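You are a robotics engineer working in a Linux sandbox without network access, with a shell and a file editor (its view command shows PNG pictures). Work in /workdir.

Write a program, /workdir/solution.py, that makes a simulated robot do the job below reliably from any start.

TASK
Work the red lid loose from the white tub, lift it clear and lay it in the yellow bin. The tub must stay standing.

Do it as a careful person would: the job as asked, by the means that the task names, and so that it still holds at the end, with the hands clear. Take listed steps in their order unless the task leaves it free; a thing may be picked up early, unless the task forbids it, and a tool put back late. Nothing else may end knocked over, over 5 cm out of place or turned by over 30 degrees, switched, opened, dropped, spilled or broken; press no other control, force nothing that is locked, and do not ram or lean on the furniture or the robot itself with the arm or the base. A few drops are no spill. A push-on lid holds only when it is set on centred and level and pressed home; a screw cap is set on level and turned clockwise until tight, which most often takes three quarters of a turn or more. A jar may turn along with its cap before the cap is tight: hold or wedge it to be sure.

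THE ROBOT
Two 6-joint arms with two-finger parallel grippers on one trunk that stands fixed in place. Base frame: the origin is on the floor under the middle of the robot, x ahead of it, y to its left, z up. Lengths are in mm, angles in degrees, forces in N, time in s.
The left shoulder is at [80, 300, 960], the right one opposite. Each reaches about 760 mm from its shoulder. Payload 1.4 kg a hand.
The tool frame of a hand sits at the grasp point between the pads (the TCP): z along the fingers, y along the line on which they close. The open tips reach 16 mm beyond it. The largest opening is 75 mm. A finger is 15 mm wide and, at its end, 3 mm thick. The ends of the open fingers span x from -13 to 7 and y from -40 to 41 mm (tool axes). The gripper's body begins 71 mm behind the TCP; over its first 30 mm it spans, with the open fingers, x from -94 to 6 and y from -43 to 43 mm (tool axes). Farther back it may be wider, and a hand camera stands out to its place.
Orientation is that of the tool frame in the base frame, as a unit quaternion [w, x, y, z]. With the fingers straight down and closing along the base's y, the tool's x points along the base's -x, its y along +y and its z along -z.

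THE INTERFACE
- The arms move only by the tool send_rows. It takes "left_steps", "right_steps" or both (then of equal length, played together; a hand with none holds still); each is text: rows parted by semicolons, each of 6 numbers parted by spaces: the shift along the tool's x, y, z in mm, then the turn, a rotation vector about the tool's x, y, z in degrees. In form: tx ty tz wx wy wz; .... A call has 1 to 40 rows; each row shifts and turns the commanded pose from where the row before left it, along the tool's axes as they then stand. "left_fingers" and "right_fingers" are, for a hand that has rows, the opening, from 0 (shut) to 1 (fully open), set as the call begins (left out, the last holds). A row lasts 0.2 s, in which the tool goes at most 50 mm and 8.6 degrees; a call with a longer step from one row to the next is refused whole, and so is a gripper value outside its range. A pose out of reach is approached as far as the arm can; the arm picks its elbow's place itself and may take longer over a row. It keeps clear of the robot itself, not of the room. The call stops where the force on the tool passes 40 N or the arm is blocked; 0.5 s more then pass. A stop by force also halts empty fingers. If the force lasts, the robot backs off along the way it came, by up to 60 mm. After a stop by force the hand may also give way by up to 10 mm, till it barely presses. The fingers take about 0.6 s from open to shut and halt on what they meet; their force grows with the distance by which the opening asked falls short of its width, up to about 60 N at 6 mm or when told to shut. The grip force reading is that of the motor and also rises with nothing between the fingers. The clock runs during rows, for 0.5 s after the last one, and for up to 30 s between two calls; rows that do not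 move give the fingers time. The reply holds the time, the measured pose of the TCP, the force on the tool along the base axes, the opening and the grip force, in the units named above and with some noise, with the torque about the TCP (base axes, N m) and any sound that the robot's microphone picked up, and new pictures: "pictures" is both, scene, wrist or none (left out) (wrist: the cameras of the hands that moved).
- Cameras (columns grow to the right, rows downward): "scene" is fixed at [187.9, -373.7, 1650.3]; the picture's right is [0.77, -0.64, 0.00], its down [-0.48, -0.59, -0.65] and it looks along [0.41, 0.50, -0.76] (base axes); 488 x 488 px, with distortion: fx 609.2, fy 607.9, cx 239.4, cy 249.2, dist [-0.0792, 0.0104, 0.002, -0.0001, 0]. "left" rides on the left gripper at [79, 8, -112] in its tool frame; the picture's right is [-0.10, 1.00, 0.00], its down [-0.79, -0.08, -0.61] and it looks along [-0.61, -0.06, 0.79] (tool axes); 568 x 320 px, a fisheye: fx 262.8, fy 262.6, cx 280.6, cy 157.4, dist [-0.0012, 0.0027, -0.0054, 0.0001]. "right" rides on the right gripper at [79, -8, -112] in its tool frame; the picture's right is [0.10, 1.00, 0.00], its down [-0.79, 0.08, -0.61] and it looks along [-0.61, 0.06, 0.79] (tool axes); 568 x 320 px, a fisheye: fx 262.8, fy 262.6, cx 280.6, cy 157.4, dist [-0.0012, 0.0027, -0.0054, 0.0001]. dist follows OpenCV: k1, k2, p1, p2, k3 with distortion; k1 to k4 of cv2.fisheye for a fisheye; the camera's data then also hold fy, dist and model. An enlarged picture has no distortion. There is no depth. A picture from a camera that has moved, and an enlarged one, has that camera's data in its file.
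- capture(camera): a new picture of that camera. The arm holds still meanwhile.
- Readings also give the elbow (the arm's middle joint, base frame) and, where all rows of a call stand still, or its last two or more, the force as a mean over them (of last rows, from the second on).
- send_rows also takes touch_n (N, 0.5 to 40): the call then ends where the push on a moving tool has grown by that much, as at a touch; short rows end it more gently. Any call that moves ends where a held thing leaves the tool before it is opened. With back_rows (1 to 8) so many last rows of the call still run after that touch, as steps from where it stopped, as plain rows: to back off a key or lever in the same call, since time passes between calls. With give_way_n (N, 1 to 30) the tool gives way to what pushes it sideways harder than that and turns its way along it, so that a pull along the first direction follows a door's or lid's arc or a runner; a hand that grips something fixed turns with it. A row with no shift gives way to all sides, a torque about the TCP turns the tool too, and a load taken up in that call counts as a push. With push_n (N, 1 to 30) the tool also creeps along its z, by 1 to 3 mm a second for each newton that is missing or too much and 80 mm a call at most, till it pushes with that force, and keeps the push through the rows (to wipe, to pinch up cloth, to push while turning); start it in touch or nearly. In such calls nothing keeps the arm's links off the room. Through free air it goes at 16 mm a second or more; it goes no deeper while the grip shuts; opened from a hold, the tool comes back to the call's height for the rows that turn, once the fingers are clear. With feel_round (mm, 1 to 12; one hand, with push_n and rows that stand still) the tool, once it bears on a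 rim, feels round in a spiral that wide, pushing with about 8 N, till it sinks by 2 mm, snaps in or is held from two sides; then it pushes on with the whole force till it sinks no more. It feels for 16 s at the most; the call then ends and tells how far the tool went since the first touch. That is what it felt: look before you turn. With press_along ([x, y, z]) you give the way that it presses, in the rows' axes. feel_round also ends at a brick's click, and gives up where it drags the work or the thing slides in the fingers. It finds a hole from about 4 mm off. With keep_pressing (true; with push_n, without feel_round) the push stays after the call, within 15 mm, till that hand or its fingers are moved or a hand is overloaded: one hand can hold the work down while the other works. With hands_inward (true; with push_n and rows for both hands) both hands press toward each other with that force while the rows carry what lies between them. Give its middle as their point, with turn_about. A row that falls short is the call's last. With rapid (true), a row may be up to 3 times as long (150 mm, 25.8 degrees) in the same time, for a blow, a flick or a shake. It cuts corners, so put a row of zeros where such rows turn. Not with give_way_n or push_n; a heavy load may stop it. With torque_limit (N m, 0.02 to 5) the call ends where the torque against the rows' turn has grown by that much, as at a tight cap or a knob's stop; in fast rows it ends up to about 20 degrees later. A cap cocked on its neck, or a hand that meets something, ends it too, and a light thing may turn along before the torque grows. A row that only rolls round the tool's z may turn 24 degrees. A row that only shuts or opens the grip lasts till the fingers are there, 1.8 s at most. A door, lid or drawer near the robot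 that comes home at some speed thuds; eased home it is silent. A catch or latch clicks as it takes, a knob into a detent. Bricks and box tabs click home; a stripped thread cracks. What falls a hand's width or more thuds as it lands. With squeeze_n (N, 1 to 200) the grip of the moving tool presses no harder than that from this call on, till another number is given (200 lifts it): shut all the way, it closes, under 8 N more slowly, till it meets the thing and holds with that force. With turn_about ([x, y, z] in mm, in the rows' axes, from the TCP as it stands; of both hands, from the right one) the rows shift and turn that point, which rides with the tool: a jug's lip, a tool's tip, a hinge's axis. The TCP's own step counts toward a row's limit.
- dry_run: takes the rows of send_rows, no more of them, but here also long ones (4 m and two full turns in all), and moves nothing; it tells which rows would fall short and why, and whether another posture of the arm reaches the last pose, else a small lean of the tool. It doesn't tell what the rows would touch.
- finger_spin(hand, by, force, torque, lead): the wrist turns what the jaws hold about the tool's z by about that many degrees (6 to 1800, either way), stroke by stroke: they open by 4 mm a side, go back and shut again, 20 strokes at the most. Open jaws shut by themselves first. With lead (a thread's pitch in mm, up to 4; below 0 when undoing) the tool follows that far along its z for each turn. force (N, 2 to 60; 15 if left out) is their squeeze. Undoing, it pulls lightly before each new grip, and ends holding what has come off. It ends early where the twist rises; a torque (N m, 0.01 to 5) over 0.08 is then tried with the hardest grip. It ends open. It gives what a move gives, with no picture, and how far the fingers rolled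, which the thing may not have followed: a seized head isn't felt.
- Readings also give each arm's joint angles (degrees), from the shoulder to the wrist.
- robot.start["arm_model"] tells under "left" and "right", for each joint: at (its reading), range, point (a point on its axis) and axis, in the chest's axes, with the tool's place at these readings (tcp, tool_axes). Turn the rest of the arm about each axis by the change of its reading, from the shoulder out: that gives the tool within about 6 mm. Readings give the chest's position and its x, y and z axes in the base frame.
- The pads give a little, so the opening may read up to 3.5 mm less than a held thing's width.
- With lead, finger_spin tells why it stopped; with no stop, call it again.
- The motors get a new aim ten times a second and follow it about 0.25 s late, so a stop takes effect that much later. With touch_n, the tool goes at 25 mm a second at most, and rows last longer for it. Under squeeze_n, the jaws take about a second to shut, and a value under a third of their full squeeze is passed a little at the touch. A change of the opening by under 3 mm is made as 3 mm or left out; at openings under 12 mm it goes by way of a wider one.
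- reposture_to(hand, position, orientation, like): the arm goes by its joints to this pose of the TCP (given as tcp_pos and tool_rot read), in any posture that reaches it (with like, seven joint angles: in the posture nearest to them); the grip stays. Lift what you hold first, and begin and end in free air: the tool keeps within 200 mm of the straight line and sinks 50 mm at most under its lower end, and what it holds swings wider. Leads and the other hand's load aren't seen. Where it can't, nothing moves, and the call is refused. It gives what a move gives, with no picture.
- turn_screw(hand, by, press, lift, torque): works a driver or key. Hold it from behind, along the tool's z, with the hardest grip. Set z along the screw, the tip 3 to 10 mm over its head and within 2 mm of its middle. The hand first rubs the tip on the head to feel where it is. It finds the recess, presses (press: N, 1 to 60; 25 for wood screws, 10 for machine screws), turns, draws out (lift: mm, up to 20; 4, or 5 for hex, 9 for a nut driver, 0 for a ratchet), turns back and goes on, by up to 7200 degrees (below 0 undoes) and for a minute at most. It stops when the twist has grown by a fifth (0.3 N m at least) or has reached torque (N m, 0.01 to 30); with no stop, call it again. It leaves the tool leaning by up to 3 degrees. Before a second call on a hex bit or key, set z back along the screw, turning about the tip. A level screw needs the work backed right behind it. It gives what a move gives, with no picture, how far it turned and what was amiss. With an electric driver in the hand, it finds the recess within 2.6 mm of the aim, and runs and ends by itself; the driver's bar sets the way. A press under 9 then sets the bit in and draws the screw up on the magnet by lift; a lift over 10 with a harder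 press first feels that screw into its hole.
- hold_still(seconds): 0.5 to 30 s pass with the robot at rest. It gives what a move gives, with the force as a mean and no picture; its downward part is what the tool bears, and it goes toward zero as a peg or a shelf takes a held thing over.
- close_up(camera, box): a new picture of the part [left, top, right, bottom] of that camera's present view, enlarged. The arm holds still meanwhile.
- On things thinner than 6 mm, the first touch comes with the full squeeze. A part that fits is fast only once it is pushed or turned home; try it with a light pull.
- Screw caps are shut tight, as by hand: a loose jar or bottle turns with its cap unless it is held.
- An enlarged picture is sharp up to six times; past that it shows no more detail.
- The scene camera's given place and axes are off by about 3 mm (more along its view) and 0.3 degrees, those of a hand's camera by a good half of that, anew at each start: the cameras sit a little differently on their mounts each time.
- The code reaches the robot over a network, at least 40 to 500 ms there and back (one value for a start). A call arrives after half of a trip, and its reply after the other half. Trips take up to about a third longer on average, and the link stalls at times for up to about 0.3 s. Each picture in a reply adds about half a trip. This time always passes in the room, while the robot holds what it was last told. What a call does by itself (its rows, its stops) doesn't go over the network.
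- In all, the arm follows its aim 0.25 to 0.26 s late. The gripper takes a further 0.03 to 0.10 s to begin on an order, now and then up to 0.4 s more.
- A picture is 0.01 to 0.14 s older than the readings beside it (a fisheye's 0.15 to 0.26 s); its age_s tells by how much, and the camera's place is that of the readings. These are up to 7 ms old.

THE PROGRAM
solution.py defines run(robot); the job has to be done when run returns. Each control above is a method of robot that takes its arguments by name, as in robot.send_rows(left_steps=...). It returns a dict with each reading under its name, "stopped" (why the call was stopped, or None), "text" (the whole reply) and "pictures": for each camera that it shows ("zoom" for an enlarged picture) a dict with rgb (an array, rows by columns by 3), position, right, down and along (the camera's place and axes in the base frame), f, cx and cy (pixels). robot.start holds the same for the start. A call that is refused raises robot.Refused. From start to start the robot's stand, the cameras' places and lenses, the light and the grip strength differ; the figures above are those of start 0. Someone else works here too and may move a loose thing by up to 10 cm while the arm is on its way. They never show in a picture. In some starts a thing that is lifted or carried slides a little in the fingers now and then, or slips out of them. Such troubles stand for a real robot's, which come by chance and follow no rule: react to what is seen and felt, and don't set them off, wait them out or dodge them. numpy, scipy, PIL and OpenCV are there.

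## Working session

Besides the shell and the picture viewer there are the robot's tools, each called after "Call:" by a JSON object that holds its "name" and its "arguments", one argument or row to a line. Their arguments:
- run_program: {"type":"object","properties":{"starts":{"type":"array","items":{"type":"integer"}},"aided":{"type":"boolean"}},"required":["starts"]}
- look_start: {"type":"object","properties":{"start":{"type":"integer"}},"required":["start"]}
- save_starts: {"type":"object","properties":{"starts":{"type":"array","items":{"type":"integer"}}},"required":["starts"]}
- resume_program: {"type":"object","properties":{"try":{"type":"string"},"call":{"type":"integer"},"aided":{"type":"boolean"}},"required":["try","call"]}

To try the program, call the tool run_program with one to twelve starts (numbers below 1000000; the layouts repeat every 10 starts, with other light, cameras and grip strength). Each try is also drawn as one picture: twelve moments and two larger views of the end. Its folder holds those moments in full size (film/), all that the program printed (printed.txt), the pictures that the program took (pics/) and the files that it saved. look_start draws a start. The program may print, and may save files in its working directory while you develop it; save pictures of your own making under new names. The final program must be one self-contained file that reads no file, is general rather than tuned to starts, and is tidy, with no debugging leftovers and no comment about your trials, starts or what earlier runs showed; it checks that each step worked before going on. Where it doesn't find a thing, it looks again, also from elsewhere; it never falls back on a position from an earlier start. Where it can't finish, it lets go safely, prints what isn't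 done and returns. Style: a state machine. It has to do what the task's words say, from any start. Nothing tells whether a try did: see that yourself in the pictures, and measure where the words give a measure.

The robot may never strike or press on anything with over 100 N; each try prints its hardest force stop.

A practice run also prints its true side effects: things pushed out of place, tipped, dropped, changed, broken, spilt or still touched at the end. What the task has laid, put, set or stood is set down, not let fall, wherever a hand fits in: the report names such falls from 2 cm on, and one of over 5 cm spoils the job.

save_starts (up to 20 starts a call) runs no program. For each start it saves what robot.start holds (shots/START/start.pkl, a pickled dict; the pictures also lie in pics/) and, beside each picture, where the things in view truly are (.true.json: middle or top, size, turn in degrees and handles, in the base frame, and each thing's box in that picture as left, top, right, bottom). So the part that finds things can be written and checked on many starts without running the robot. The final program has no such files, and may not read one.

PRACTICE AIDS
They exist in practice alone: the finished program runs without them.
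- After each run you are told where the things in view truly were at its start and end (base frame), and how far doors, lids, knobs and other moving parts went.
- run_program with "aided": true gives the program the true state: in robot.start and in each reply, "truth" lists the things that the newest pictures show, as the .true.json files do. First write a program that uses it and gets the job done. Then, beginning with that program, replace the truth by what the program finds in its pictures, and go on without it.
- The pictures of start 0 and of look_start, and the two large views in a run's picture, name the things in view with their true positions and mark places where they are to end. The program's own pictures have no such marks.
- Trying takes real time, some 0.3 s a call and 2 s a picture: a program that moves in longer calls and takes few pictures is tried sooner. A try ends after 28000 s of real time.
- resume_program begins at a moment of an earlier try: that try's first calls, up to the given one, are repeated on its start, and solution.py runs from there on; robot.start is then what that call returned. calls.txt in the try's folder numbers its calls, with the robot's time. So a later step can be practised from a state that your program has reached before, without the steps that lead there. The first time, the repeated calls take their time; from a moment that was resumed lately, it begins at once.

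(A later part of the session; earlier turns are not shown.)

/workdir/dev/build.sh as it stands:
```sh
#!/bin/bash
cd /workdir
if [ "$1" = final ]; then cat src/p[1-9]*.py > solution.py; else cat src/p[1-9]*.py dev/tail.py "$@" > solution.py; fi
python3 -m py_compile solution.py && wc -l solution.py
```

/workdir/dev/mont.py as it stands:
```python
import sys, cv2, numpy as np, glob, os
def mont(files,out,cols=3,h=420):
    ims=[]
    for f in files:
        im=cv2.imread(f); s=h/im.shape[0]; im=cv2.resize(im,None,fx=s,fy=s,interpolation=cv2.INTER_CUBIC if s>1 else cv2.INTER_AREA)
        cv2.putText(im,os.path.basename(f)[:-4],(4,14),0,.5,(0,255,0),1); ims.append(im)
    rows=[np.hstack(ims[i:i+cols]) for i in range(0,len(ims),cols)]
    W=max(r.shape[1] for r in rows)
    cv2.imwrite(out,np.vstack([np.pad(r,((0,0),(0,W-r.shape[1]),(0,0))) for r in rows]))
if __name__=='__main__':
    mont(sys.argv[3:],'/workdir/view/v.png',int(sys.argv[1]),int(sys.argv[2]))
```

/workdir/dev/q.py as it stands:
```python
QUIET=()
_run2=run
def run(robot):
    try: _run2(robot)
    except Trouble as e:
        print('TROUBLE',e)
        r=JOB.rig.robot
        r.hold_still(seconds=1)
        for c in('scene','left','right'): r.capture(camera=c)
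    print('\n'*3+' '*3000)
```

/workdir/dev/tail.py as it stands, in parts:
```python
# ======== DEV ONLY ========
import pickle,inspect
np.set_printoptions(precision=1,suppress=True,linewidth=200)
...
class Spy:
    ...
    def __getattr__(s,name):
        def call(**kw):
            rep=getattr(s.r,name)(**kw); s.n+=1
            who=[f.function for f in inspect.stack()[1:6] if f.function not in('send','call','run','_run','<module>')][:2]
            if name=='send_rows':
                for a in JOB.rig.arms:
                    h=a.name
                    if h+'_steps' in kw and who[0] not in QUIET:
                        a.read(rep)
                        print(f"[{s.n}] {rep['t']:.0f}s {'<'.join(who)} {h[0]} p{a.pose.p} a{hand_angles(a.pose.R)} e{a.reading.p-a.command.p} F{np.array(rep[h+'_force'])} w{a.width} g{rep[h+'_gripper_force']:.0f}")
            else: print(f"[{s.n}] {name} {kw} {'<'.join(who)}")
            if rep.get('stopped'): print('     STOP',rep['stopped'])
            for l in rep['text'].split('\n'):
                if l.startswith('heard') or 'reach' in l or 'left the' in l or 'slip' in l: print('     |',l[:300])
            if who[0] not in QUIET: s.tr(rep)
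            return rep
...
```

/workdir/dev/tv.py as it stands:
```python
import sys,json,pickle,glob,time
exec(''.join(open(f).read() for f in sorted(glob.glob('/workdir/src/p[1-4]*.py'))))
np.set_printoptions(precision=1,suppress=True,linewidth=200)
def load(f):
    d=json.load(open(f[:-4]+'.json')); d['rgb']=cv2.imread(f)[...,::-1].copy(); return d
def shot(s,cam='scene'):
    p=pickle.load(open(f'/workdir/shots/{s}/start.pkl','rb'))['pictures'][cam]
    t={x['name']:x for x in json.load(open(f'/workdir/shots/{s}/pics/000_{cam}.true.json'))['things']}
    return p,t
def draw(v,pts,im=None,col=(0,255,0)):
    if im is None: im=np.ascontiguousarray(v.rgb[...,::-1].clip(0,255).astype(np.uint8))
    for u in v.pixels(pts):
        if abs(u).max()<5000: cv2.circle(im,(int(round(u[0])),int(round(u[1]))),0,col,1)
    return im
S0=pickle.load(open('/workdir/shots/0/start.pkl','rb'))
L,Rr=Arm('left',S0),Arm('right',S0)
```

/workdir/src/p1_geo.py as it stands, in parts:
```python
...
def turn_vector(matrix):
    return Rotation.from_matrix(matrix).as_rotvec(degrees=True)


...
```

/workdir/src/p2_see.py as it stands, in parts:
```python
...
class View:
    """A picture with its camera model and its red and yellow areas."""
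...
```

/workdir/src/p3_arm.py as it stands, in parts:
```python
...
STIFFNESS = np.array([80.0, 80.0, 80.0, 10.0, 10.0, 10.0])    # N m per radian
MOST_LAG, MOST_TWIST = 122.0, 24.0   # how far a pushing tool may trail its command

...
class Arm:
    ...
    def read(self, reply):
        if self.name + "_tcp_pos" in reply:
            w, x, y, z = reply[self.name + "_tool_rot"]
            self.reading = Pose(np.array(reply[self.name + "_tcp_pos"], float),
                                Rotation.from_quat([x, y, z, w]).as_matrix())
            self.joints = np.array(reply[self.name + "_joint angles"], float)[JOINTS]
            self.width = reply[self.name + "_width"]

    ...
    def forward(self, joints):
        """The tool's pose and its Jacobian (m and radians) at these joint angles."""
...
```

Call:
{"name": "run_program", "arguments": {
  "starts": [2,3,4,5,6,7,8,9,10,11,12,13],
  "aided": true
}}

```text
start 2: the program ran to its end; ended at 51 s after 50 calls; force stops 0; side effects: stock tub is still touched; stock tub/cap is still touched; picture: runs/021_start2/film.png
truly, at the start (base frame, mm): stock tub middle [650.0, 50.0, 850.0], turned 90.0 degrees; dispatch bin middle [690.0, -220.0, 840.0], turned 90.0 degrees; cut lining piece middle [709.0, 361.0, 800.0], its own corners [[855.0, 214.0, 800.0], [836.0, 514.0, 800.0], [573.0, 504.0, 800.0], [591.0, 204.0, 800.0]], 100% lying open; stock tub lid middle [650.0, 50.0, 898.0], turned 90.0 degrees; top thread cupboard drawer middle [671.0, 300.0, 630.0], slid to 0.0 (shut 0.0, open 308.0)
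truly, at the end (base frame, mm): stock tub middle [646.0, 65.0, 855.0], turned 92.0 degrees; stock tub lid middle [644.0, 63.0, 903.0], turned 92.0 degrees; dispatch bin middle [690.0, -220.0, 840.0], turned 90.0 degrees; cut lining piece middle [709.0, 361.0, 800.0], its own corners [[855.0, 214.0, 800.0], [836.0, 514.0, 800.0], [573.0, 504.0, 800.0], [591.0, 204.0, 800.0]], 100% lying open; top thread cupboard drawer middle [671.0, 300.0, 630.0], slid to 0.0 (shut 0.0, open 308.0)
truly, parts that move: top thread cupboard drawer slides from 0 (shut) to 308 (open) mm: 0 at the start, 0 to 0 on the way, 0 at the end

start 3: the program ran to its end; ended at 23 s after 21 calls; force stops 0; side effects: stock tub is still touched; picture: runs/021_start3/film.png
truly, at the start (base frame, mm): stock tub middle [650.0, 100.0, 850.0], turned 90.0 degrees; stock tub lid middle [650.0, 100.0, 898.0], turned 90.0 degrees; dispatch bin middle [690.0, -170.0, 840.0], turned 90.0 degrees; cut lining piece middle [709.0, 411.0, 800.0], its own corners [[855.0, 264.0, 800.0], [836.0, 564.0, 800.0], [573.0, 554.0, 800.0], [591.0, 254.0, 800.0]], 100% lying open; top thread cupboard drawer middle [671.0, 350.0, 630.0], slid to 0.0 (shut 0.0, open 308.0); impulse sealer cord middle [748.0, -552.0, 895.0]
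truly, at the end (base frame, mm): stock tub middle [650.0, 101.0, 850.0], turned 90.0 degrees; stock tub lid middle [650.0, 101.0, 898.0], turned 90.0 degrees; dispatch bin middle [690.0, -170.0, 840.0], turned 90.0 degrees; cut lining piece middle [709.0, 411.0, 800.0], its own corners [[855.0, 264.0, 800.0], [836.0, 564.0, 800.0], [573.0, 554.0, 800.0], [591.0, 254.0, 800.0]], 100% lying open; top thread cupboard drawer middle [671.0, 350.0, 630.0], slid to 0.0 (shut 0.0, open 308.0)
truly, parts that move: top thread cupboard drawer slides from 0 (shut) to 308 (open) mm: 0 at the start, 0 to 0 on the way, 0 at the end

start 4: the program ran to its end; ended at 20 s after 22 calls; force stops 0; side effects: none; picture: runs/021_start4/film.png
truly, at the start (base frame, mm): stock tub middle [600.0, 100.0, 850.0], turned 90.0 degrees; dispatch bin middle [640.0, -170.0, 840.0], turned 90.0 degrees; stock tub lid middle [600.0, 100.0, 898.0], turned 90.0 degrees; cut lining piece middle [659.0, 411.0, 800.0], its own corners [[805.0, 264.0, 800.0], [786.0, 564.0, 800.0], [523.0, 554.0, 800.0], [541.0, 254.0, 800.0]], 100% lying open; top thread cupboard drawer middle [621.0, 350.0, 630.0], slid to 0.0 (shut 0.0, open 308.0); sealer timer middle [385.0, -685.0, 901.0], turned to 0.0 degrees (shut 0.0, open 180.0); impulse sealer cord middle [698.0, -552.0, 895.0]
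truly, at the end (base frame, mm): stock tub middle [600.0, 100.0, 850.0], turned 90.0 degrees; stock tub lid middle [600.0, 100.0, 898.0], turned 90.0 degrees; dispatch bin middle [640.0, -170.0, 840.0], turned 90.0 degrees; cut lining piece middle [659.0, 411.0, 800.0], its own corners [[805.0, 264.0, 800.0], [786.0, 564.0, 800.0], [523.0, 554.0, 800.0], [541.0, 254.0, 800.0]], 100% lying open; top thread cupboard drawer middle [621.0, 350.0, 630.0], slid to 0.0 (shut 0.0, open 308.0)
truly, parts that move: top thread cupboard drawer slides from 0 (shut) to 308 (open) mm: 0 at the start, 0 to 0 on the way, 0 at the end; sealer timer turns from 0 (shut) to 180 (open) degrees: 0 at the start, 0 to 0 on the way, 0 at the end

start 5: the program ran to its end; ended at 76 s after 62 calls; force stops 0; side effects: none; picture: runs/021_start5/film.png
truly, at the start (base frame, mm): stock tub middle [650.0, 150.0, 850.0], turned 90.0 degrees; stock tub lid middle [650.0, 150.0, 898.0], turned 90.0 degrees; dispatch bin middle [690.0, -120.0, 840.0], turned 90.0 degrees; cut lining piece middle [709.0, 461.0, 800.0], its own corners [[855.0, 314.0, 800.0], [836.0, 614.0, 800.0], [573.0, 604.0, 800.0], [591.0, 304.0, 800.0]], 100% lying open; top thread cupboard drawer middle [671.0, 400.0, 630.0], slid to 0.0 (shut 0.0, open 308.0); impulse sealer cord middle [748.0, -502.0, 895.0]; impulse sealer middle [480.0, -730.0, 925.0], turned 90.0 degrees
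truly, at the end (base frame, mm): stock tub middle [649.0, 156.0, 850.0], turned 89.0 degrees; dispatch bin middle [690.0, -120.0, 840.0], turned 90.0 degrees; stock tub lid middle [718.0, -114.0, 809.0], turned 39.0 degrees; cut lining piece middle [709.0, 461.0, 800.0], its own corners [[855.0, 314.0, 800.0], [836.0, 614.0, 800.0], [573.0, 604.0, 800.0], [591.0, 304.0, 800.0]], 100% lying open; top thread cupboard drawer middle [671.0, 400.0, 630.0], slid to 0.0 (shut 0.0, open 308.0); impulse sealer cord middle [748.0, -502.0, 895.0]; impulse sealer plug middle [938.0, -470.0, 1020.0], turned -90.0 degrees
truly, parts that move: top thread cupboard drawer slides from 0 (shut) to 308 (open) mm: 0 at the start, 0 to 0 on the way, 0 at the end; right thread cupboard door turns from 0 (shut) to 108 (open) degrees: 0 at the start, 0 to 0 on the way, 0 at the end

start 6: the program ran to its end; ended at 57 s after 38 calls; force stops 0; side effects: stock tub is still touched; stock tub/cap is still touched; picture: runs/021_start6/film.png
truly, at the start (base frame, mm): stock tub middle [650.0, 50.0, 850.0], turned 90.0 degrees; dispatch bin middle [690.0, -220.0, 840.0], turned 90.0 degrees; cut lining piece middle [709.0, 361.0, 800.0], its own corners [[855.0, 214.0, 800.0], [836.0, 514.0, 800.0], [573.0, 504.0, 800.0], [591.0, 204.0, 800.0]], 100% lying open; stock tub lid middle [650.0, 50.0, 898.0], turned 90.0 degrees; top thread cupboard drawer middle [671.0, 300.0, 630.0], slid to 0.0 (shut 0.0, open 308.0); sealer timer middle [435.0, -735.0, 901.0], turned to 0.0 degrees (shut 0.0, open 180.0)
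truly, at the end (base frame, mm): stock tub middle [652.0, 53.0, 851.0], turned 90.0 degrees; stock tub lid middle [651.0, 53.0, 899.0], turned 90.0 degrees; dispatch bin middle [690.0, -220.0, 840.0], turned 90.0 degrees; cut lining piece middle [709.0, 361.0, 800.0], its own corners [[855.0, 214.0, 800.0], [836.0, 514.0, 800.0], [573.0, 504.0, 800.0], [591.0, 204.0, 800.0]], 100% lying open; top thread cupboard drawer middle [671.0, 300.0, 630.0], slid to 0.0 (shut 0.0, open 308.0)
truly, parts that move: top thread cupboard drawer slides from 0 (shut) to 308 (open) mm: 0 at the start, 0 to 0 on the way, 0 at the end; sealer timer turns from 0 (shut) to 180 (open) degrees: 0 at the start, 0 to 0 on the way, 0 at the end

start 7: the program ran to its end; ended at 22 s after 21 calls; force stops 0; side effects: stock tub is still touched; picture: runs/021_start7/film.png
truly, at the start (base frame, mm): stock tub middle [650.0, 100.0, 850.0], turned 90.0 degrees; stock tub lid middle [650.0, 100.0, 898.0], turned 90.0 degrees; dispatch bin middle [690.0, -170.0, 840.0], turned 90.0 degrees; cut lining piece middle [709.0, 411.0, 800.0], its own corners [[855.0, 264.0, 800.0], [836.0, 564.0, 800.0], [573.0, 554.0, 800.0], [591.0, 254.0, 800.0]], 100% lying open; top thread cupboard drawer middle [671.0, 350.0, 630.0], slid to 0.0 (shut 0.0, open 308.0); sealer timer middle [435.0, -685.0, 901.0], turned to 0.0 degrees (shut 0.0, open 180.0); impulse sealer cord middle [748.0, -552.0, 895.0]
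truly, at the end (base frame, mm): stock tub middle [652.0, 104.0, 850.0], turned 90.0 degrees; stock tub lid middle [652.0, 104.0, 898.0], turned 90.0 degrees; dispatch bin middle [690.0, -170.0, 840.0], turned 90.0 degrees; cut lining piece middle [709.0, 411.0, 800.0], its own corners [[855.0, 264.0, 800.0], [836.0, 564.0, 800.0], [573.0, 554.0, 800.0], [591.0, 254.0, 800.0]], 100% lying open; top thread cupboard drawer middle [671.0, 350.0, 630.0], slid to 0.0 (shut 0.0, open 308.0)
truly, parts that move: top thread cupboard drawer slides from 0 (shut) to 308 (open) mm: 0 at the start, 0 to 0 on the way, 0 at the end; sealer timer turns from 0 (shut) to 180 (open) degrees: 0 at the start, 0 to 0 on the way, 0 at the end

start 8: the program ran to its end; ended at 80 s after 68 calls; force stops 0; side effects: none; picture: runs/021_start8/film.png
truly, at the start (base frame, mm): stock tub middle [600.0, 100.0, 850.0], turned 90.0 degrees; dispatch bin middle [640.0, -170.0, 840.0], turned 90.0 degrees; stock tub lid middle [600.0, 100.0, 898.0], turned 90.0 degrees; cut lining piece middle [659.0, 411.0, 800.0], its own corners [[805.0, 264.0, 800.0], [786.0, 564.0, 800.0], [523.0, 554.0, 800.0], [541.0, 254.0, 800.0]], 100% lying open; top thread cupboard drawer middle [621.0, 350.0, 630.0], slid to 0.0 (shut 0.0, open 308.0); impulse sealer cord middle [698.0, -552.0, 895.0]
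truly, at the end (base frame, mm): stock tub middle [601.0, 100.0, 850.0], turned 92.0 degrees; dispatch bin middle [640.0, -170.0, 840.0], turned 90.0 degrees; stock tub lid middle [667.0, -168.0, 809.0], turned 44.0 degrees; cut lining piece middle [659.0, 411.0, 800.0], its own corners [[805.0, 264.0, 800.0], [786.0, 564.0, 800.0], [523.0, 554.0, 800.0], [541.0, 254.0, 800.0]], 100% lying open; top thread cupboard drawer middle [621.0, 350.0, 630.0], slid to 0.0 (shut 0.0, open 308.0); impulse sealer plug middle [888.0, -520.0, 1020.0], turned -90.0 degrees
truly, parts that move: top thread cupboard drawer slides from 0 (shut) to 308 (open) mm: 0 at the start, 0 to 0 on the way, 0 at the end; right thread cupboard door turns from 0 (shut) to 108 (open) degrees: 0 at the start, 0 to 0 on the way, 0 at the end

start 9: the program ran to its end; ended at 90 s after 64 calls; force stops 0; side effects: none; picture: runs/021_start9/film.png
truly, at the start (base frame, mm): stock tub middle [650.0, 150.0, 850.0], turned 90.0 degrees; stock tub lid middle [650.0, 150.0, 898.0], turned 90.0 degrees; dispatch bin middle [690.0, -120.0, 840.0], turned 90.0 degrees; cut lining piece middle [709.0, 461.0, 800.0], its own corners [[855.0, 314.0, 800.0], [836.0, 614.0, 800.0], [573.0, 604.0, 800.0], [591.0, 304.0, 800.0]], 100% lying open; top thread cupboard drawer middle [671.0, 400.0, 630.0], slid to 0.0 (shut 0.0, open 308.0); impulse sealer cord middle [748.0, -502.0, 895.0]; impulse sealer middle [480.0, -730.0, 925.0], turned 90.0 degrees
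truly, at the end (base frame, mm): stock tub middle [649.0, 153.0, 850.0], turned 90.0 degrees; dispatch bin middle [690.0, -120.0, 840.0], turned 90.0 degrees; stock tub lid middle [719.0, -119.0, 809.0], turned 42.0 degrees; cut lining piece middle [709.0, 461.0, 800.0], its own corners [[855.0, 314.0, 800.0], [836.0, 614.0, 800.0], [573.0, 604.0, 800.0], [591.0, 304.0, 800.0]], 100% lying open; top thread cupboard drawer middle [671.0, 400.0, 630.0], slid to 0.0 (shut 0.0, open 308.0); impulse sealer cord middle [748.0, -502.0, 895.0]; impulse sealer plug middle [938.0, -470.0, 1020.0], turned -90.0 degrees
truly, parts that move: top thread cupboard drawer slides from 0 (shut) to 308 (open) mm: 0 at the start, 0 to 0 on the way, 0 at the end; right thread cupboard door turns from 0 (shut) to 108 (open) degrees: 0 at the start, 0 to 0 on the way, 0 at the end

start 10: the program ran to its end; ended at 74 s after 62 calls; force stops 0; side effects: none; picture: runs/021_start10/film.png
truly, at the start (base frame, mm): stock tub middle [600.0, 100.0, 850.0], turned 90.0 degrees; dispatch bin middle [640.0, -170.0, 840.0], turned 90.0 degrees; stock tub lid middle [600.0, 100.0, 898.0], turned 90.0 degrees; cut lining piece middle [659.0, 411.0, 800.0], its own corners [[805.0, 264.0, 800.0], [786.0, 564.0, 800.0], [523.0, 554.0, 800.0], [541.0, 254.0, 800.0]], 100% lying open; top thread cupboard drawer middle [621.0, 350.0, 630.0], slid to 0.0 (shut 0.0, open 308.0); impulse sealer cord middle [698.0, -552.0, 895.0]
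truly, at the end (base frame, mm): stock tub middle [597.0, 103.0, 850.0], turned 92.0 degrees; dispatch bin middle [640.0, -170.0, 840.0], turned 90.0 degrees; stock tub lid middle [670.0, -168.0, 809.0], turned 43.0 degrees; cut lining piece middle [659.0, 411.0, 800.0], its own corners [[805.0, 264.0, 800.0], [786.0, 564.0, 800.0], [523.0, 554.0, 800.0], [541.0, 254.0, 800.0]], 100% lying open; top thread cupboard drawer middle [621.0, 350.0, 630.0], slid to 0.0 (shut 0.0, open 308.0); impulse sealer plug middle [888.0, -520.0, 1020.0], turned -90.0 degrees
truly, parts that move: top thread cupboard drawer slides from 0 (shut) to 308 (open) mm: 0 at the start, 0 to 0 on the way, 0 at the end; right thread cupboard door turns from 0 (shut) to 108 (open) degrees: 0 at the start, 0 to 0 on the way, 0 at the end

start 11: the program ran to its end; ended at 76 s after 62 calls; force stops 0; side effects: none; picture: runs/021_start11/film.png
truly, at the start (base frame, mm): stock tub middle [650.0, 150.0, 850.0], turned 90.0 degrees; stock tub lid middle [650.0, 150.0, 898.0], turned 90.0 degrees; dispatch bin middle [690.0, -120.0, 840.0], turned 90.0 degrees; cut lining piece middle [709.0, 461.0, 800.0], its own corners [[855.0, 314.0, 800.0], [836.0, 614.0, 800.0], [573.0, 604.0, 800.0], [591.0, 304.0, 800.0]], 100% lying open; top thread cupboard drawer middle [671.0, 400.0, 630.0], slid to 0.0 (shut 0.0, open 308.0); impulse sealer cord middle [748.0, -502.0, 895.0]; impulse sealer middle [480.0, -730.0, 925.0], turned 90.0 degrees
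truly, at the end (base frame, mm): stock tub middle [650.0, 157.0, 850.0], turned 91.0 degrees; dispatch bin middle [690.0, -120.0, 840.0], turned 90.0 degrees; stock tub lid middle [720.0, -119.0, 809.0], turned 41.0 degrees; cut lining piece middle [709.0, 461.0, 800.0], its own corners [[855.0, 314.0, 800.0], [836.0, 614.0, 800.0], [573.0, 604.0, 800.0], [591.0, 304.0, 800.0]], 100% lying open; top thread cupboard drawer middle [671.0, 400.0, 630.0], slid to 0.0 (shut 0.0, open 308.0); impulse sealer cord middle [748.0, -502.0, 895.0]; impulse sealer plug middle [938.0, -470.0, 1020.0], turned -90.0 degrees
truly, parts that move: top thread cupboard drawer slides from 0 (shut) to 308 (open) mm: 0 at the start, 0 to 0 on the way, 0 at the end; right thread cupboard door turns from 0 (shut) to 108 (open) degrees: 0 at the start, 0 to 0 on the way, 0 at the end

start 12: the program ran to its end; ended at 84 s after 67 calls; force stops 0; side effects: none; picture: runs/021_start12/film.png
truly, at the start (base frame, mm): stock tub middle [650.0, 50.0, 850.0], turned 90.0 degrees; dispatch bin middle [690.0, -220.0, 840.0], turned 90.0 degrees; cut lining piece middle [709.0, 361.0, 800.0], its own corners [[855.0, 214.0, 800.0], [836.0, 514.0, 800.0], [573.0, 504.0, 800.0], [591.0, 204.0, 800.0]], 100% lying open; stock tub lid middle [650.0, 50.0, 898.0], turned 90.0 degrees; top thread cupboard drawer middle [671.0, 300.0, 630.0], slid to 0.0 (shut 0.0, open 308.0); sealer timer middle [435.0, -735.0, 901.0], turned to 0.0 degrees (shut 0.0, open 180.0)
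truly, at the end (base frame, mm): stock tub middle [652.0, 49.0, 850.0], turned 91.0 degrees; dispatch bin middle [690.0, -220.0, 840.0], turned 90.0 degrees; stock tub lid middle [724.0, -223.0, 809.0], turned 74.0 degrees; cut lining piece middle [709.0, 361.0, 800.0], its own corners [[855.0, 214.0, 800.0], [836.0, 514.0, 800.0], [573.0, 504.0, 800.0], [591.0, 204.0, 800.0]], 100% lying open; impulse sealer cord middle [748.0, -602.0, 895.0]; top thread cupboard drawer middle [671.0, 300.0, 630.0], slid to 0.0 (shut 0.0, open 308.0); impulse sealer plug middle [938.0, -570.0, 1020.0], turned -90.0 degrees
truly, parts that move: top thread cupboard drawer slides from 0 (shut) to 308 (open) mm: 0 at the start, 0 to 0 on the way, 0 at the end; sealer timer turns from 0 (shut) to 180 (open) degrees: 0 at the start, 0 to 0 on the way, 0 at the end; right thread cupboard door turns from 0 (shut) to 108 (open) degrees: 0 at the start, 0 to 0 on the way, 0 at the end

start 13: the program ran to its end; ended at 83 s after 64 calls; force stops 0; side effects: none; picture: runs/021_start13/film.png
truly, at the start (base frame, mm): stock tub middle [650.0, 100.0, 850.0], turned 90.0 degrees; stock tub lid middle [650.0, 100.0, 898.0], turned 90.0 degrees; dispatch bin middle [690.0, -170.0, 840.0], turned 90.0 degrees; cut lining piece middle [709.0, 411.0, 800.0], its own corners [[855.0, 264.0, 800.0], [836.0, 564.0, 800.0], [573.0, 554.0, 800.0], [591.0, 254.0, 800.0]], 100% lying open; top thread cupboard drawer middle [671.0, 350.0, 630.0], slid to 0.0 (shut 0.0, open 308.0); impulse sealer cord middle [748.0, -552.0, 895.0]
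truly, at the end (base frame, mm): stock tub middle [651.0, 105.0, 850.0], turned 88.0 degrees; dispatch bin middle [690.0, -170.0, 840.0], turned 90.0 degrees; stock tub lid middle [724.0, -170.0, 809.0], turned 41.0 degrees; cut lining piece middle [709.0, 411.0, 800.0], its own corners [[855.0, 264.0, 800.0], [836.0, 564.0, 800.0], [573.0, 554.0, 800.0], [591.0, 254.0, 800.0]], 100% lying open; top thread cupboard drawer middle [671.0, 350.0, 630.0], slid to 0.0 (shut 0.0, open 308.0); impulse sealer plug middle [938.0, -520.0, 1020.0], turned -90.0 degrees
truly, parts that move: top thread cupboard drawer slides from 0 (shut) to 308 (open) mm: 0 at the start, 0 to 0 on the way, 0 at the end; right thread cupboard door turns from 0 (shut) to 108 (open) degrees: 0 at the start, 0 to 0 on the way, 0 at the end
```

```bash
cd /workdir; for s in 3 4 7; do echo "=== $s"; grep -v "^ *$" runs/021_start$s/printed.txt | grep -v "capture\|move<" | cut -c1-150 | tail -14; done; python3 dev/mont.py 2 320 $(for s in 3 4 7; do ls runs/021_start$s/pics/*right.png | tail -2; done)
```

```text
=== 3
   PLAN [ 45.   0. -90.  70.   0.] [ -65.     0.  -105.7 -105.    18. ] skew [ 2.3 -0.4  4.6] [-0.8  0.1 -1.7]
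         find_lid [650.6  94.  901.5] rot[0.2 0.1 0. ] cost 4.5 mis 0.23 seen 0.96
[9] 13s creep<take_rim r p[594.7  -1.  925.3] a[ 44.7   2.3 -90.2] e[-2.2  1.7  2.3] F[-4.7 -2.8  3.6] w31.7 g0
[10] 14s creep<take_rim r p[613.7   1.  902. ] a[ 45.2  -0.1 -90.1] e[-2.1  1.3  3. ] F[-6.3 -2.8  4.8] w31.7 g0
         track_lid [649.6  93.9 901.5] rot[ 0.1 -0.4  0. ] cost 4.2 mis 0.22 seen 1.01
[12] 15s creep<take_rim r p[615.8   4.1 904.9] a[ 45.3  -0.7 -90.1] e[-1.5 -0.2  6. ] F[-3.2 -2.1  2.6] w31.7 g0
[13] 17s creep<take_rim r p[617.2   8.9 902.2] a[ 45.4  -0.4 -90.1] e[-0.8 -1.5  6.4] F[-4.7 -2.7  3.1] w31.7 g0
[14] 18s creep<take_rim r p[618.1  14.8 902. ] a[ 45.1  -0.2 -90. ] e[-0.6 -1.5  6.7] F[-3.7 -2.1  1.3] w31.7 g0
[15] 19s creep<take_rim r p[620.1  19.1 902. ] a[ 45.1  -0.2 -90. ] e[ 0.1 -1.8  7.1] F[-2.8 -1.8  1.9] w31.7 g0
[16] 20s creep<take_rim r p[620.4  24.  901.6] a[ 44.7   0.1 -89.9] e[-0.3 -1.8  7.3] F[-3.6 -3.   2.6] w31.7 g0
      T  tub [650 101 850] t0 y90 lid [650 101 898] t0 y90
         track_lid [632.2  73.2 911.7] rot[6.7 0.3 0. ] cost 100.2 mis 0.68 seen 0.79
TROUBLE the lid is not where it was
[18] hold_still {'seconds': 1} _run_code<_run_module_as_main
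=== 4
   PLAN [ 50.   0. -90.  75.   0.] [ -65.     0.  -105.7 -105.    18. ] skew [ 3.9  0.1 -2. ] [-1.   0.2 -2.5]
         find_lid [590.8  97.1 917.6] rot[-0.6 -0.5  0. ] cost 5.4 mis 0.20 seen 0.91
[9] 11s creep<take_rim r p[543.8  -1.9 938.3] a[ 50.    2.4 -89.8] e[-1.1  0.3  2.3] F[-3.5 -2.6  3.9] w31.7 g0
[10] 12s creep<take_rim r p[562.3   2.  918.4] a[ 49.8  -0.1 -89.9] e[-0.5 -0.1  2.6] F[-4.9 -1.1  4.6] w31.7 g0
         track_lid [589.8  99.2 917.6] rot[ 0.3 -0.4  0. ] cost 4.3 mis 0.23 seen 1.01
[12] 13s creep<take_rim r p[563.9   5.9 920.4] a[ 50.   -0.6 -90.1] e[ 0.1 -1.2  4.8] F[-2.7 -2.3  3. ] w31.7 g0
[13] 14s creep<take_rim r p[564.1  11.5 913. ] a[ 50.2   0.4 -89.7] e[-0.  -1.7 -0.3] F[-3.4 -2.9  3.3] w31.7 g0
[14] 15s creep<take_rim r p[564.   17.2 917. ] a[ 50.   -0.2 -89.9] e[-1.3 -1.6 -1.3] F[-2.4 -1.5  0.6] w31.7 g0
[15] 16s creep<take_rim r p[566.5  21.5 921.5] a[ 50.1  -0.5 -90. ] e[-1.1 -2.1  2.4] F[-4.3 -3.   0.9] w31.7 g0
[16] 17s creep<take_rim r p[568.   27.6 920.2] a[ 50.2  -0.3 -89.9] e[-0.3 -1.6  5. ] F[-2.9 -3.1  1.7] w31.7 g0
[17] 18s creep<take_rim r p[567.9  26.8 917. ] a[ 49.6   0.1 -90. ] e[ 0.3 -1.9  4.3] F[ 0.5 -1.5 -0.8] w31.7 g0
         track_lid [573.3  72.7 928.8] rot[7.4 1.2 0. ] cost 118.7 mis 0.80 seen 0.79
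TROUBLE the lid is not where it was
[19] hold_still {'seconds': 1} _run_code<_run_module_as_main
=== 7
         find_lid [652.8  98.8 895.7] rot[0.  0.1 0. ] cost 5.5 mis 0.21 seen 0.95
[9] 12s creep<take_rim r p[606.1  -1.6 916.8] a[ 49.8   2.4 -90.3] e[-2.1  0.   1.1] F[-4.2 -1.5  2.6] w32.2 g0
[10] 13s creep<take_rim r p[624.8   4.3 898.4] a[ 50.1  -0.2 -90. ] e[-1.4  0.8  3.7] F[-4.3 -1.7  3.3] w32.2 g0
         track_lid [653.3  97.1 894.7] rot[-0.3 -0.3  0. ] cost 3.1 mis 0.20 seen 0.99
[12] 14s creep<take_rim r p[626.6   8.  898.1] a[ 50.3  -0.6 -90.3] e[-1.1 -0.7  4.3] F[-1.  -1.5  1.3] w32.2 g0
[13] 16s creep<take_rim r p[627.7  13.4 897.2] a[ 49.9  -0.6 -89.8] e[-1.1 -1.9  4.9] F[-4.6 -2.4  2.3] w32.2 g0
[14] 17s creep<take_rim r p[629.7  20.  894.9] a[ 50.1   0.  -89.7] e[-0.7 -1.7  4.2] F[-3.2 -1.8  1.8] w32.2 g0
[15] 18s creep<take_rim r p[631.4  24.2 896.2] a[ 50.   -0.1 -89.8] e[-0.  -2.4  5.7] F[-7.  -4.8  4.4] w32.2 g0
      T  tub [651 104 850] t0 y90 lid [651 104 898] t0 y90
[16] 19s creep<take_rim r p[631.5  25.4 894.7] a[ 50.2  -0.1 -90.1] e[ 0.7 -2.   5.7] F[-7.  -4.   5.2] w32.2 g0
         track_lid [639.2  74.8 906.8] rot[7.  0.8 0. ] cost 110.0 mis 0.87 seen 0.77
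TROUBLE the lid is not where it was
[18] hold_still {'seconds': 1} _run_code<_run_module_as_main
      T  tub [652 104 850] t0 y90 lid [652 104 898] t0 y90
```

View /workdir/view/v.png

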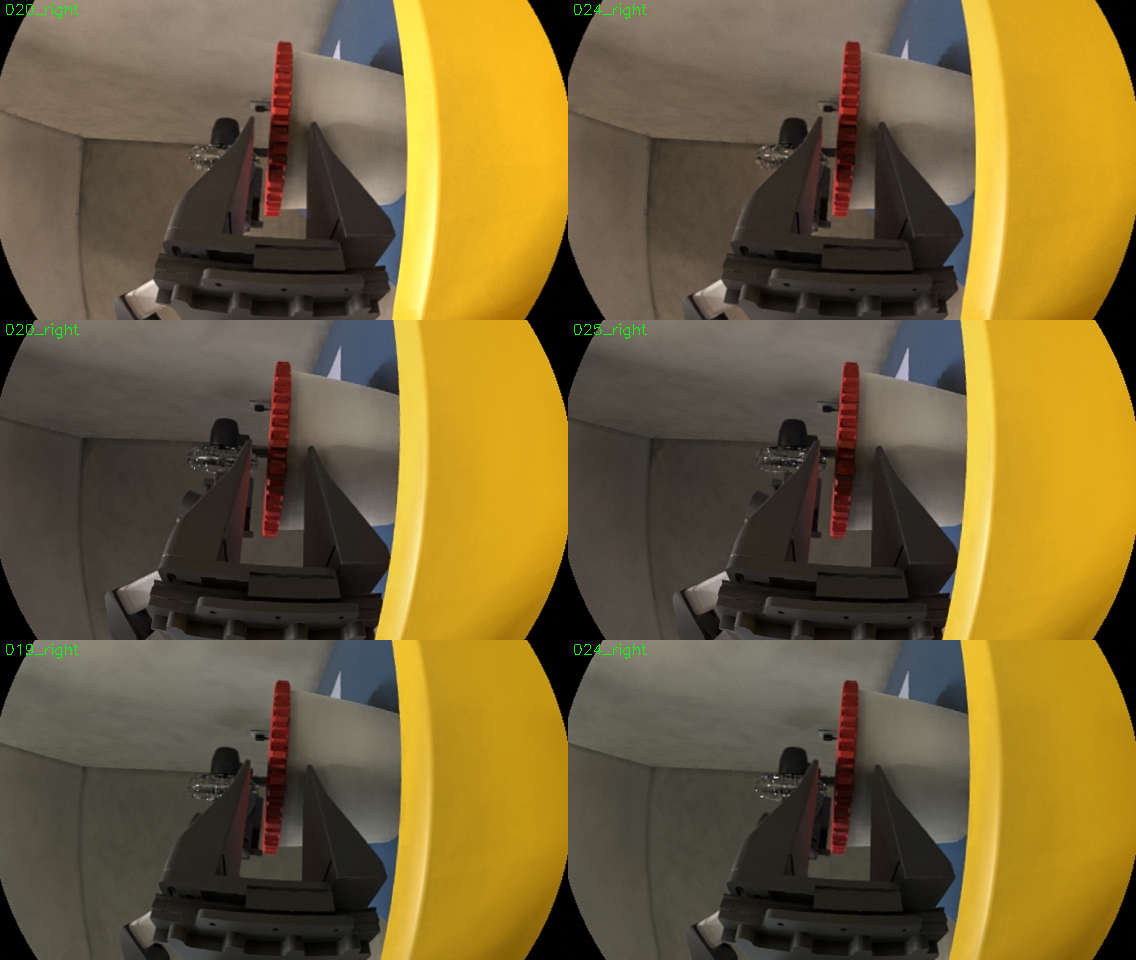

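```bash
cd /workdir; for s in 2 6; do echo "=== $s"; grep -v "^ *$" runs/021_start$s/printed.txt | grep -v "capture\|move<" | cut -c1-150 | tail -n +4 | awk '/creep/{c=$0;next} c{print c;c=""} {print}' | tail -38; done; python3 dev/mont.py 2 320 $(for s in 2 6; do ls runs/021_start$s/pics/*right.png | tail -1;  ls runs/021_start$s/pics/*left.png | tail -1; done)
```

```text
=== 2
         find_lid [648.5  53.5 909.3] rot[ 3.3 -1.6  0. ] cost 3.7 mis 0.18 seen 0.97
   PLAN [ 25.   0. -90.  60.   0.] [ -65.     0.  -103.1 -115.    18. ] skew [ 2.9 -0.2  2.3] [-0.5  0.1 -1.3]
         find_lid [647.2  51.  902.4] rot[0.1 0.  0. ] cost 3.7 mis 0.18 seen 0.97
[11] 13s creep<take_rim r p[592.4 -31.4 902.8] a[ 25.1  -0.1 -89.8] e[-2.2 -0.3  1. ] F[-3.8 -2.4  4.2] w32.4 g0
         track_lid [643.3  48.4 903.5] rot[ 0.3 -0.3  0. ] cost 4.5 mis 0.24 seen 1.00
[16] 17s creep<take_rim r p[600.8 -13.9 904. ] a[ 24.9  -0.  -90. ] e[-1.2 -1.7  6.5] F[-3.7 -3.4  1.5] w32.4 g0
      T  tub [651  52 850] t0 y90 lid [651  52 898] t0 y90
         track_lid [643.3  54.3 903.2] rot[-0.4 -0.1  0. ] cost 6.5 mis 0.29 seen 1.05
[18] 19s grip<take_rim r p[601.5 -13.6 905.4] a[ 24.7  -0.1 -90. ] e[-0.5 -1.4  7.9] F[-1.2 -1.6  1.7] w10.0 g54
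      T  tub [653  54 852] t2 y90 lid [652  53 900] t2 y90
         track_lid [641.8  52.8 904.9] rot[ 0.8 -1.2  0. ] cost 14.6 mis 0.24 seen 0.34
         find_lid [664.8  46.2 898.7] rot[ 1.3 -0.6  0. ] cost 6.0 mis 0.19 seen 0.99
[31] 29s creep<pry_loose l p[693.6 139.3 873.3] a[ -64.7    0.7 -104.1] e[-0.   1.5 -3. ] F[-2.3 -0.6  1.4] w0.0 g40
      T  tub [653  55 852] t2 y90
[32] 30s creep<pry_loose l p[696.3 139.6 890.4] a[ -64.6   -0.6 -101.9] e[1.4 1.7 5.7] F[-3.2 -0.6  3. ] w0.0 g40
         track_lid [662.9  42.2 905. ] rot[-0.2 -0.7  0. ] cost 6.2 mis 0.22 seen 0.40
[35] 33s creep<pry_loose l p[693.1 130.1 890.6] a[ -65.    -0.4 -101.9] e[ -1.    2.2 -11.6] F[ 5.3 -0.1 -3. ] w0.0 g40
      T  lid [652  54 900] t2 y90
[39] 37s creep<pry_loose l p[689.4 117.4 885.5] a[ -64.7   -0.  -103.3] e[ 0.9  4.3 -8.3] F[-6.4  0.8  1.3] w0.0 g39
      T  lid [652  54 899] t2 y90
[41] 39s creep<pry_loose l p[689.1 117.  890.3] a[ -64.9   -0.2 -102.4] e[ 2.6  5.8 -5.9] F[ 8.3 -0.2 -3.1] w0.0 g40
      T  tub [653  54 852] t2 y90 lid [653  53 899] t2 y90
[42] 40s creep<pry_loose l p[689.6 116.9 893.8] a[ -65.1   -0.3 -102.8] e[4.  6.1 2.3] F[-9.   1.3  2.5] w0.0 g39
      T  tub [654  54 853] t2 y90 lid [653  53 900] t2 y90
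[43] 41s creep<pry_loose l p[688.5 116.7 882.4] a[ -64.8    0.3 -103.3] e[ 4.4  6.3 -1. ] F[ 3.8  1.4 -0.6] w0.0 g39
      T  tub [654  54 852] t2 y90 lid [653  53 899] t2 y90
[44] 43s brace<pry_loose l p[688.7 114.9 881.8] a[ -64.7    0.3 -103.5] e[18.2 24.9 -3.6] F[ 6.8  3.9 -2.9] w0.0 g39
[44] 43s brace<pry_loose r p[600.8  -9.9 905.8] a[ 25.5  -0.3 -90. ] e[  7.  -21.3   4.7] F[-2.7 -4.9  1.6] w10.0 g54
      T  tub [653  56 852] t2 y90 lid [652  55 899] t2 y90
[45] 47s brace<pry_loose l p[689.  108.7 894.2] a[ -65.    -0.4 -101.3] e[77.2 86.4  1.1] F[10.6 15.3 -1.7] w0.0 g39
[45] 47s brace<pry_loose r p[593.9   2.8 905.6] a[ 28.4  -0.4 -89.8] e[ 34.2 -78.5  18.2] F[-11.  -16.    3.1] w10.0 g54
      T  tub [645  65 852] t2 y92 lid [644  64 900] t2 y92
[46] 49s grip<pry_loose l p[697.1 111.  892.1] a[ -62.2    0.2 -101.7] e[85.3 88.7 -1. ] F[-1.8  2.8  0.5] w8.1 g0
     STOP stopped in row 2 (left hand): the arm was blocked (hand on something outside); the commanded pose is now the measured one
      T  tub [647  62 857] t4 y91 lid [645  60 905] t4 y91
TROUBLE a move ended early (stopped in row 2 (left hand): the arm was blocked (hand on something outside); the commanded pose is now the measured one)
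[47] hold_still {'seconds': 1} _run_code<_run_module_as_main
      T  tub [646  65 855] t3 y92 lid [644  63 903] t3 y92
=== 6
   PLAN [ 25.   0. -90.  60.   0.] [ -65.     0.  -103.1 -115.    18. ] skew [0. 0. 0.] [0. 0. 0.]
         find_lid [675.1  43.3 872.9] rot[0.2 6.  0. ] cost 3.8 mis 0.17 seen 0.98
         find_lid [645.5  53.  915.3] rot[-0.8 -3.5  0. ] cost 3.6 mis 0.17 seen 0.96
   PLAN [ 25.   0. -90.  60.   0.] [ -65.     0.  -103.1 -115.    18. ] skew [ 2.9  0.1 -2.2] [-2.7  0.4 -5.4]
         find_lid [642.6  53.  909.7] rot[0. 0. 0.] cost 3.4 mis 0.15 seen 0.94
[11] 18s creep<take_rim r p[588.5 -29.6 909.4] a[ 25.3   0.2 -90.1] e[-2.4  0.8  0.2] F[-4.1 -1.9  3.3] w32.4 g0
         track_lid [639.   50.6 910.8] rot[-0.1 -0.3  0. ] cost 4.3 mis 0.25 seen 1.00
[16] 24s creep<take_rim r p[596.2 -11.9 911. ] a[ 25.2   0.  -90.2] e[-0.3 -2.3  5.4] F[-2.  -2.9  2.6] w32.4 g0
      T  tub [650  51 850] t0 y90 lid [650  51 898] t0 y90
         track_lid [639.7  56.1 910.4] rot[-0.5 -0.5  0. ] cost 9.5 mis 0.18 seen 0.42
[18] 28s grip<take_rim r p[596.6 -11.3 911.7] a[ 25.2  -0.2 -90.2] e[ 0.1 -1.7  6.1] F[-2.  -2.2  2.5] w10.1 g50
      T  tub [652  52 851] t1 y90 lid [651  52 899] t1 y90
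         track_lid [638.7  56.2 910.8] rot[ 0.  -0.9  0. ] cost 11.5 mis 0.27 seen 0.33
         find_lid [679.3  46.7 884.6] rot[ 0.7 -0.2  0. ] cost 4.4 mis 0.21 seen 0.98
[23] 32s creep<pry_loose l p[591.7 157.  943. ] a[-65.    2.8 -91.8] e[-1.   1.6  3.9] F[-5.   0.5  3. ] w0.0 g39
      T  tub [652  53 851] t1 y90
[30] 45s creep<pry_loose l p[696.8 139.8 883.5] a[ -63.7   -0.5 -101.8] e[ 1.5  0.9 15.8] F[-5.8  0.8  3.8] w0.0 g38
      T  lid [651  53 899] t1 y90
[33] 52s creep<pry_loose l p[690.5 139.8 860. ] a[ -63.8    0.5 -103.4] e[-0.5  0.6 -1.1] F[ 3.4 -0.3 -3. ] w0.0 g39
         track_lid [692.8  54.5 881.9] rot[-0.1 -1.2  0. ] cost 37.1 mis 0.92 seen 0.62
TROUBLE the lid is not where it was
[35] hold_still {'seconds': 1} _run_code<_run_module_as_main
```

View /workdir/view/v.png

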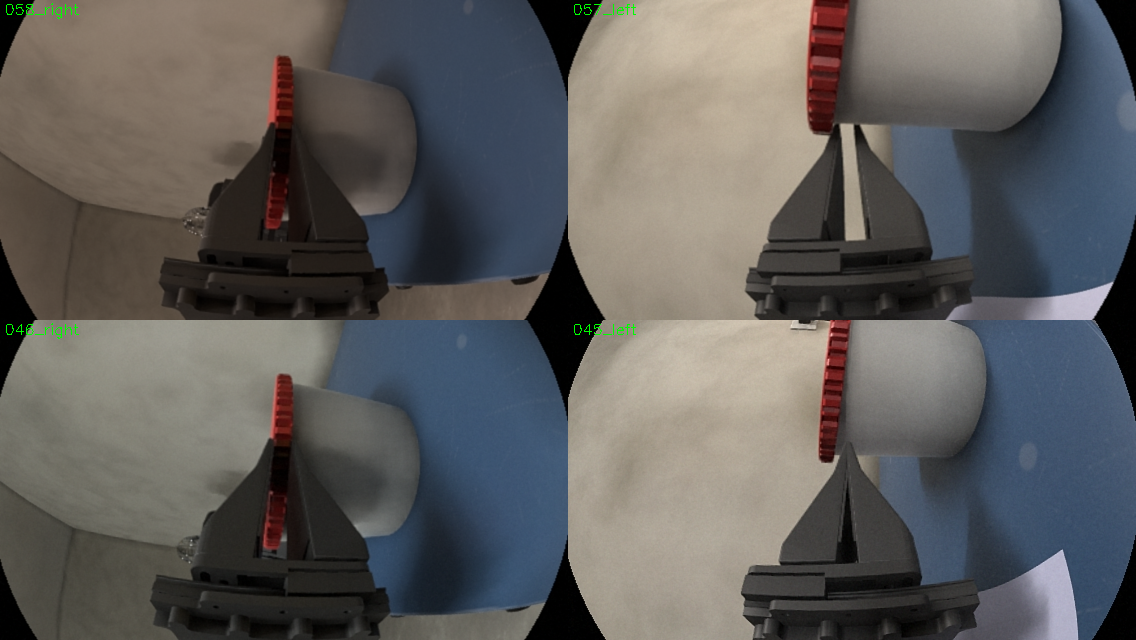

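```bash
cd /workdir; python3 - <<'EOF'
s=open('dev/tail.py').read()
s=s.replace("            if name=='send_rows':\n","""            if name=='send_rows':
                for a in JOB.rig.arms:
                    if a.name+'_steps' in kw:
                        q0=a.joints; p0=a.reading; a.read(rep); J=a.forward(a.joints)[1]
                        tw=lambda A,B: np.degrees(np.linalg.solve(J,np.r_[(A.p-B.p)/1000,np.radians(turn_vector(A.R@B.R.T))]))
                        open('joints.jsonl','a').write(json.dumps(dict(n=s.n,arm=a.name,who=who,q=a.joints.tolist(),dq=(a.joints-q0).tolist(),lag=tw(a.command,a.reading).tolist(),e=(a.reading.p-a.command.p).tolist()))+'\\n')
""",1)
s=s.replace("import pickle,inspect","import pickle,inspect,json")
open('dev/tail.py','w').write(s)
s=open('src/p3_arm.py').read()
s=s.replace("MOST_LAG, MOST_TWIST = 122.0, 24.0 ","MOST_LAG, MOST_TWIST = 110.0, 24.0 ")
open('src/p3_arm.py','w').write(s)
EOF
dev/build.sh dev/q.py
python3 - <<'EOF'
exec(open('/workdir/dev/tv.py').read())
ims=[]
for f in ['runs/021_start3/pics/020_right.png','runs/021_start4/pics/020_right.png','runs/021_start7/pics/019_right.png','runs/021_start6/pics/046_right.png','runs/021_start2/pics/058_right.png']:
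    v=View(load(f)); r,g,b=np.moveaxis(v.rgb,2,0); red=(r-np.maximum(g,b))/(r+8)
    a=np.ascontiguousarray(v.rgb[20:260,210:330,::-1].astype(np.uint8)); m=cv2.applyColorMap((red[20:260,210:330].clip(0,1)*255).astype(np.uint8),cv2.COLORMAP_JET)
    m[~v.red[20:260,210:330]]//=3
    ims+= [a,m]; print(np.percentile(red[v.red],[10,30,50,70,90]).round(2).tolist())
cv2.imwrite('view/v.png',cv2.resize(np.hstack(ims),None,fx=1.5,fy=1.5))
EOF
```

```text
806 solution.py
[0.39, 0.58, 0.64, 0.67, 0.72]
[0.41, 0.56, 0.64, 0.67, 0.71]
[0.41, 0.57, 0.64, 0.67, 0.71]
[0.45, 0.56, 0.62, 0.66, 0.71]
[0.45, 0.57, 0.64, 0.69, 0.74]
```

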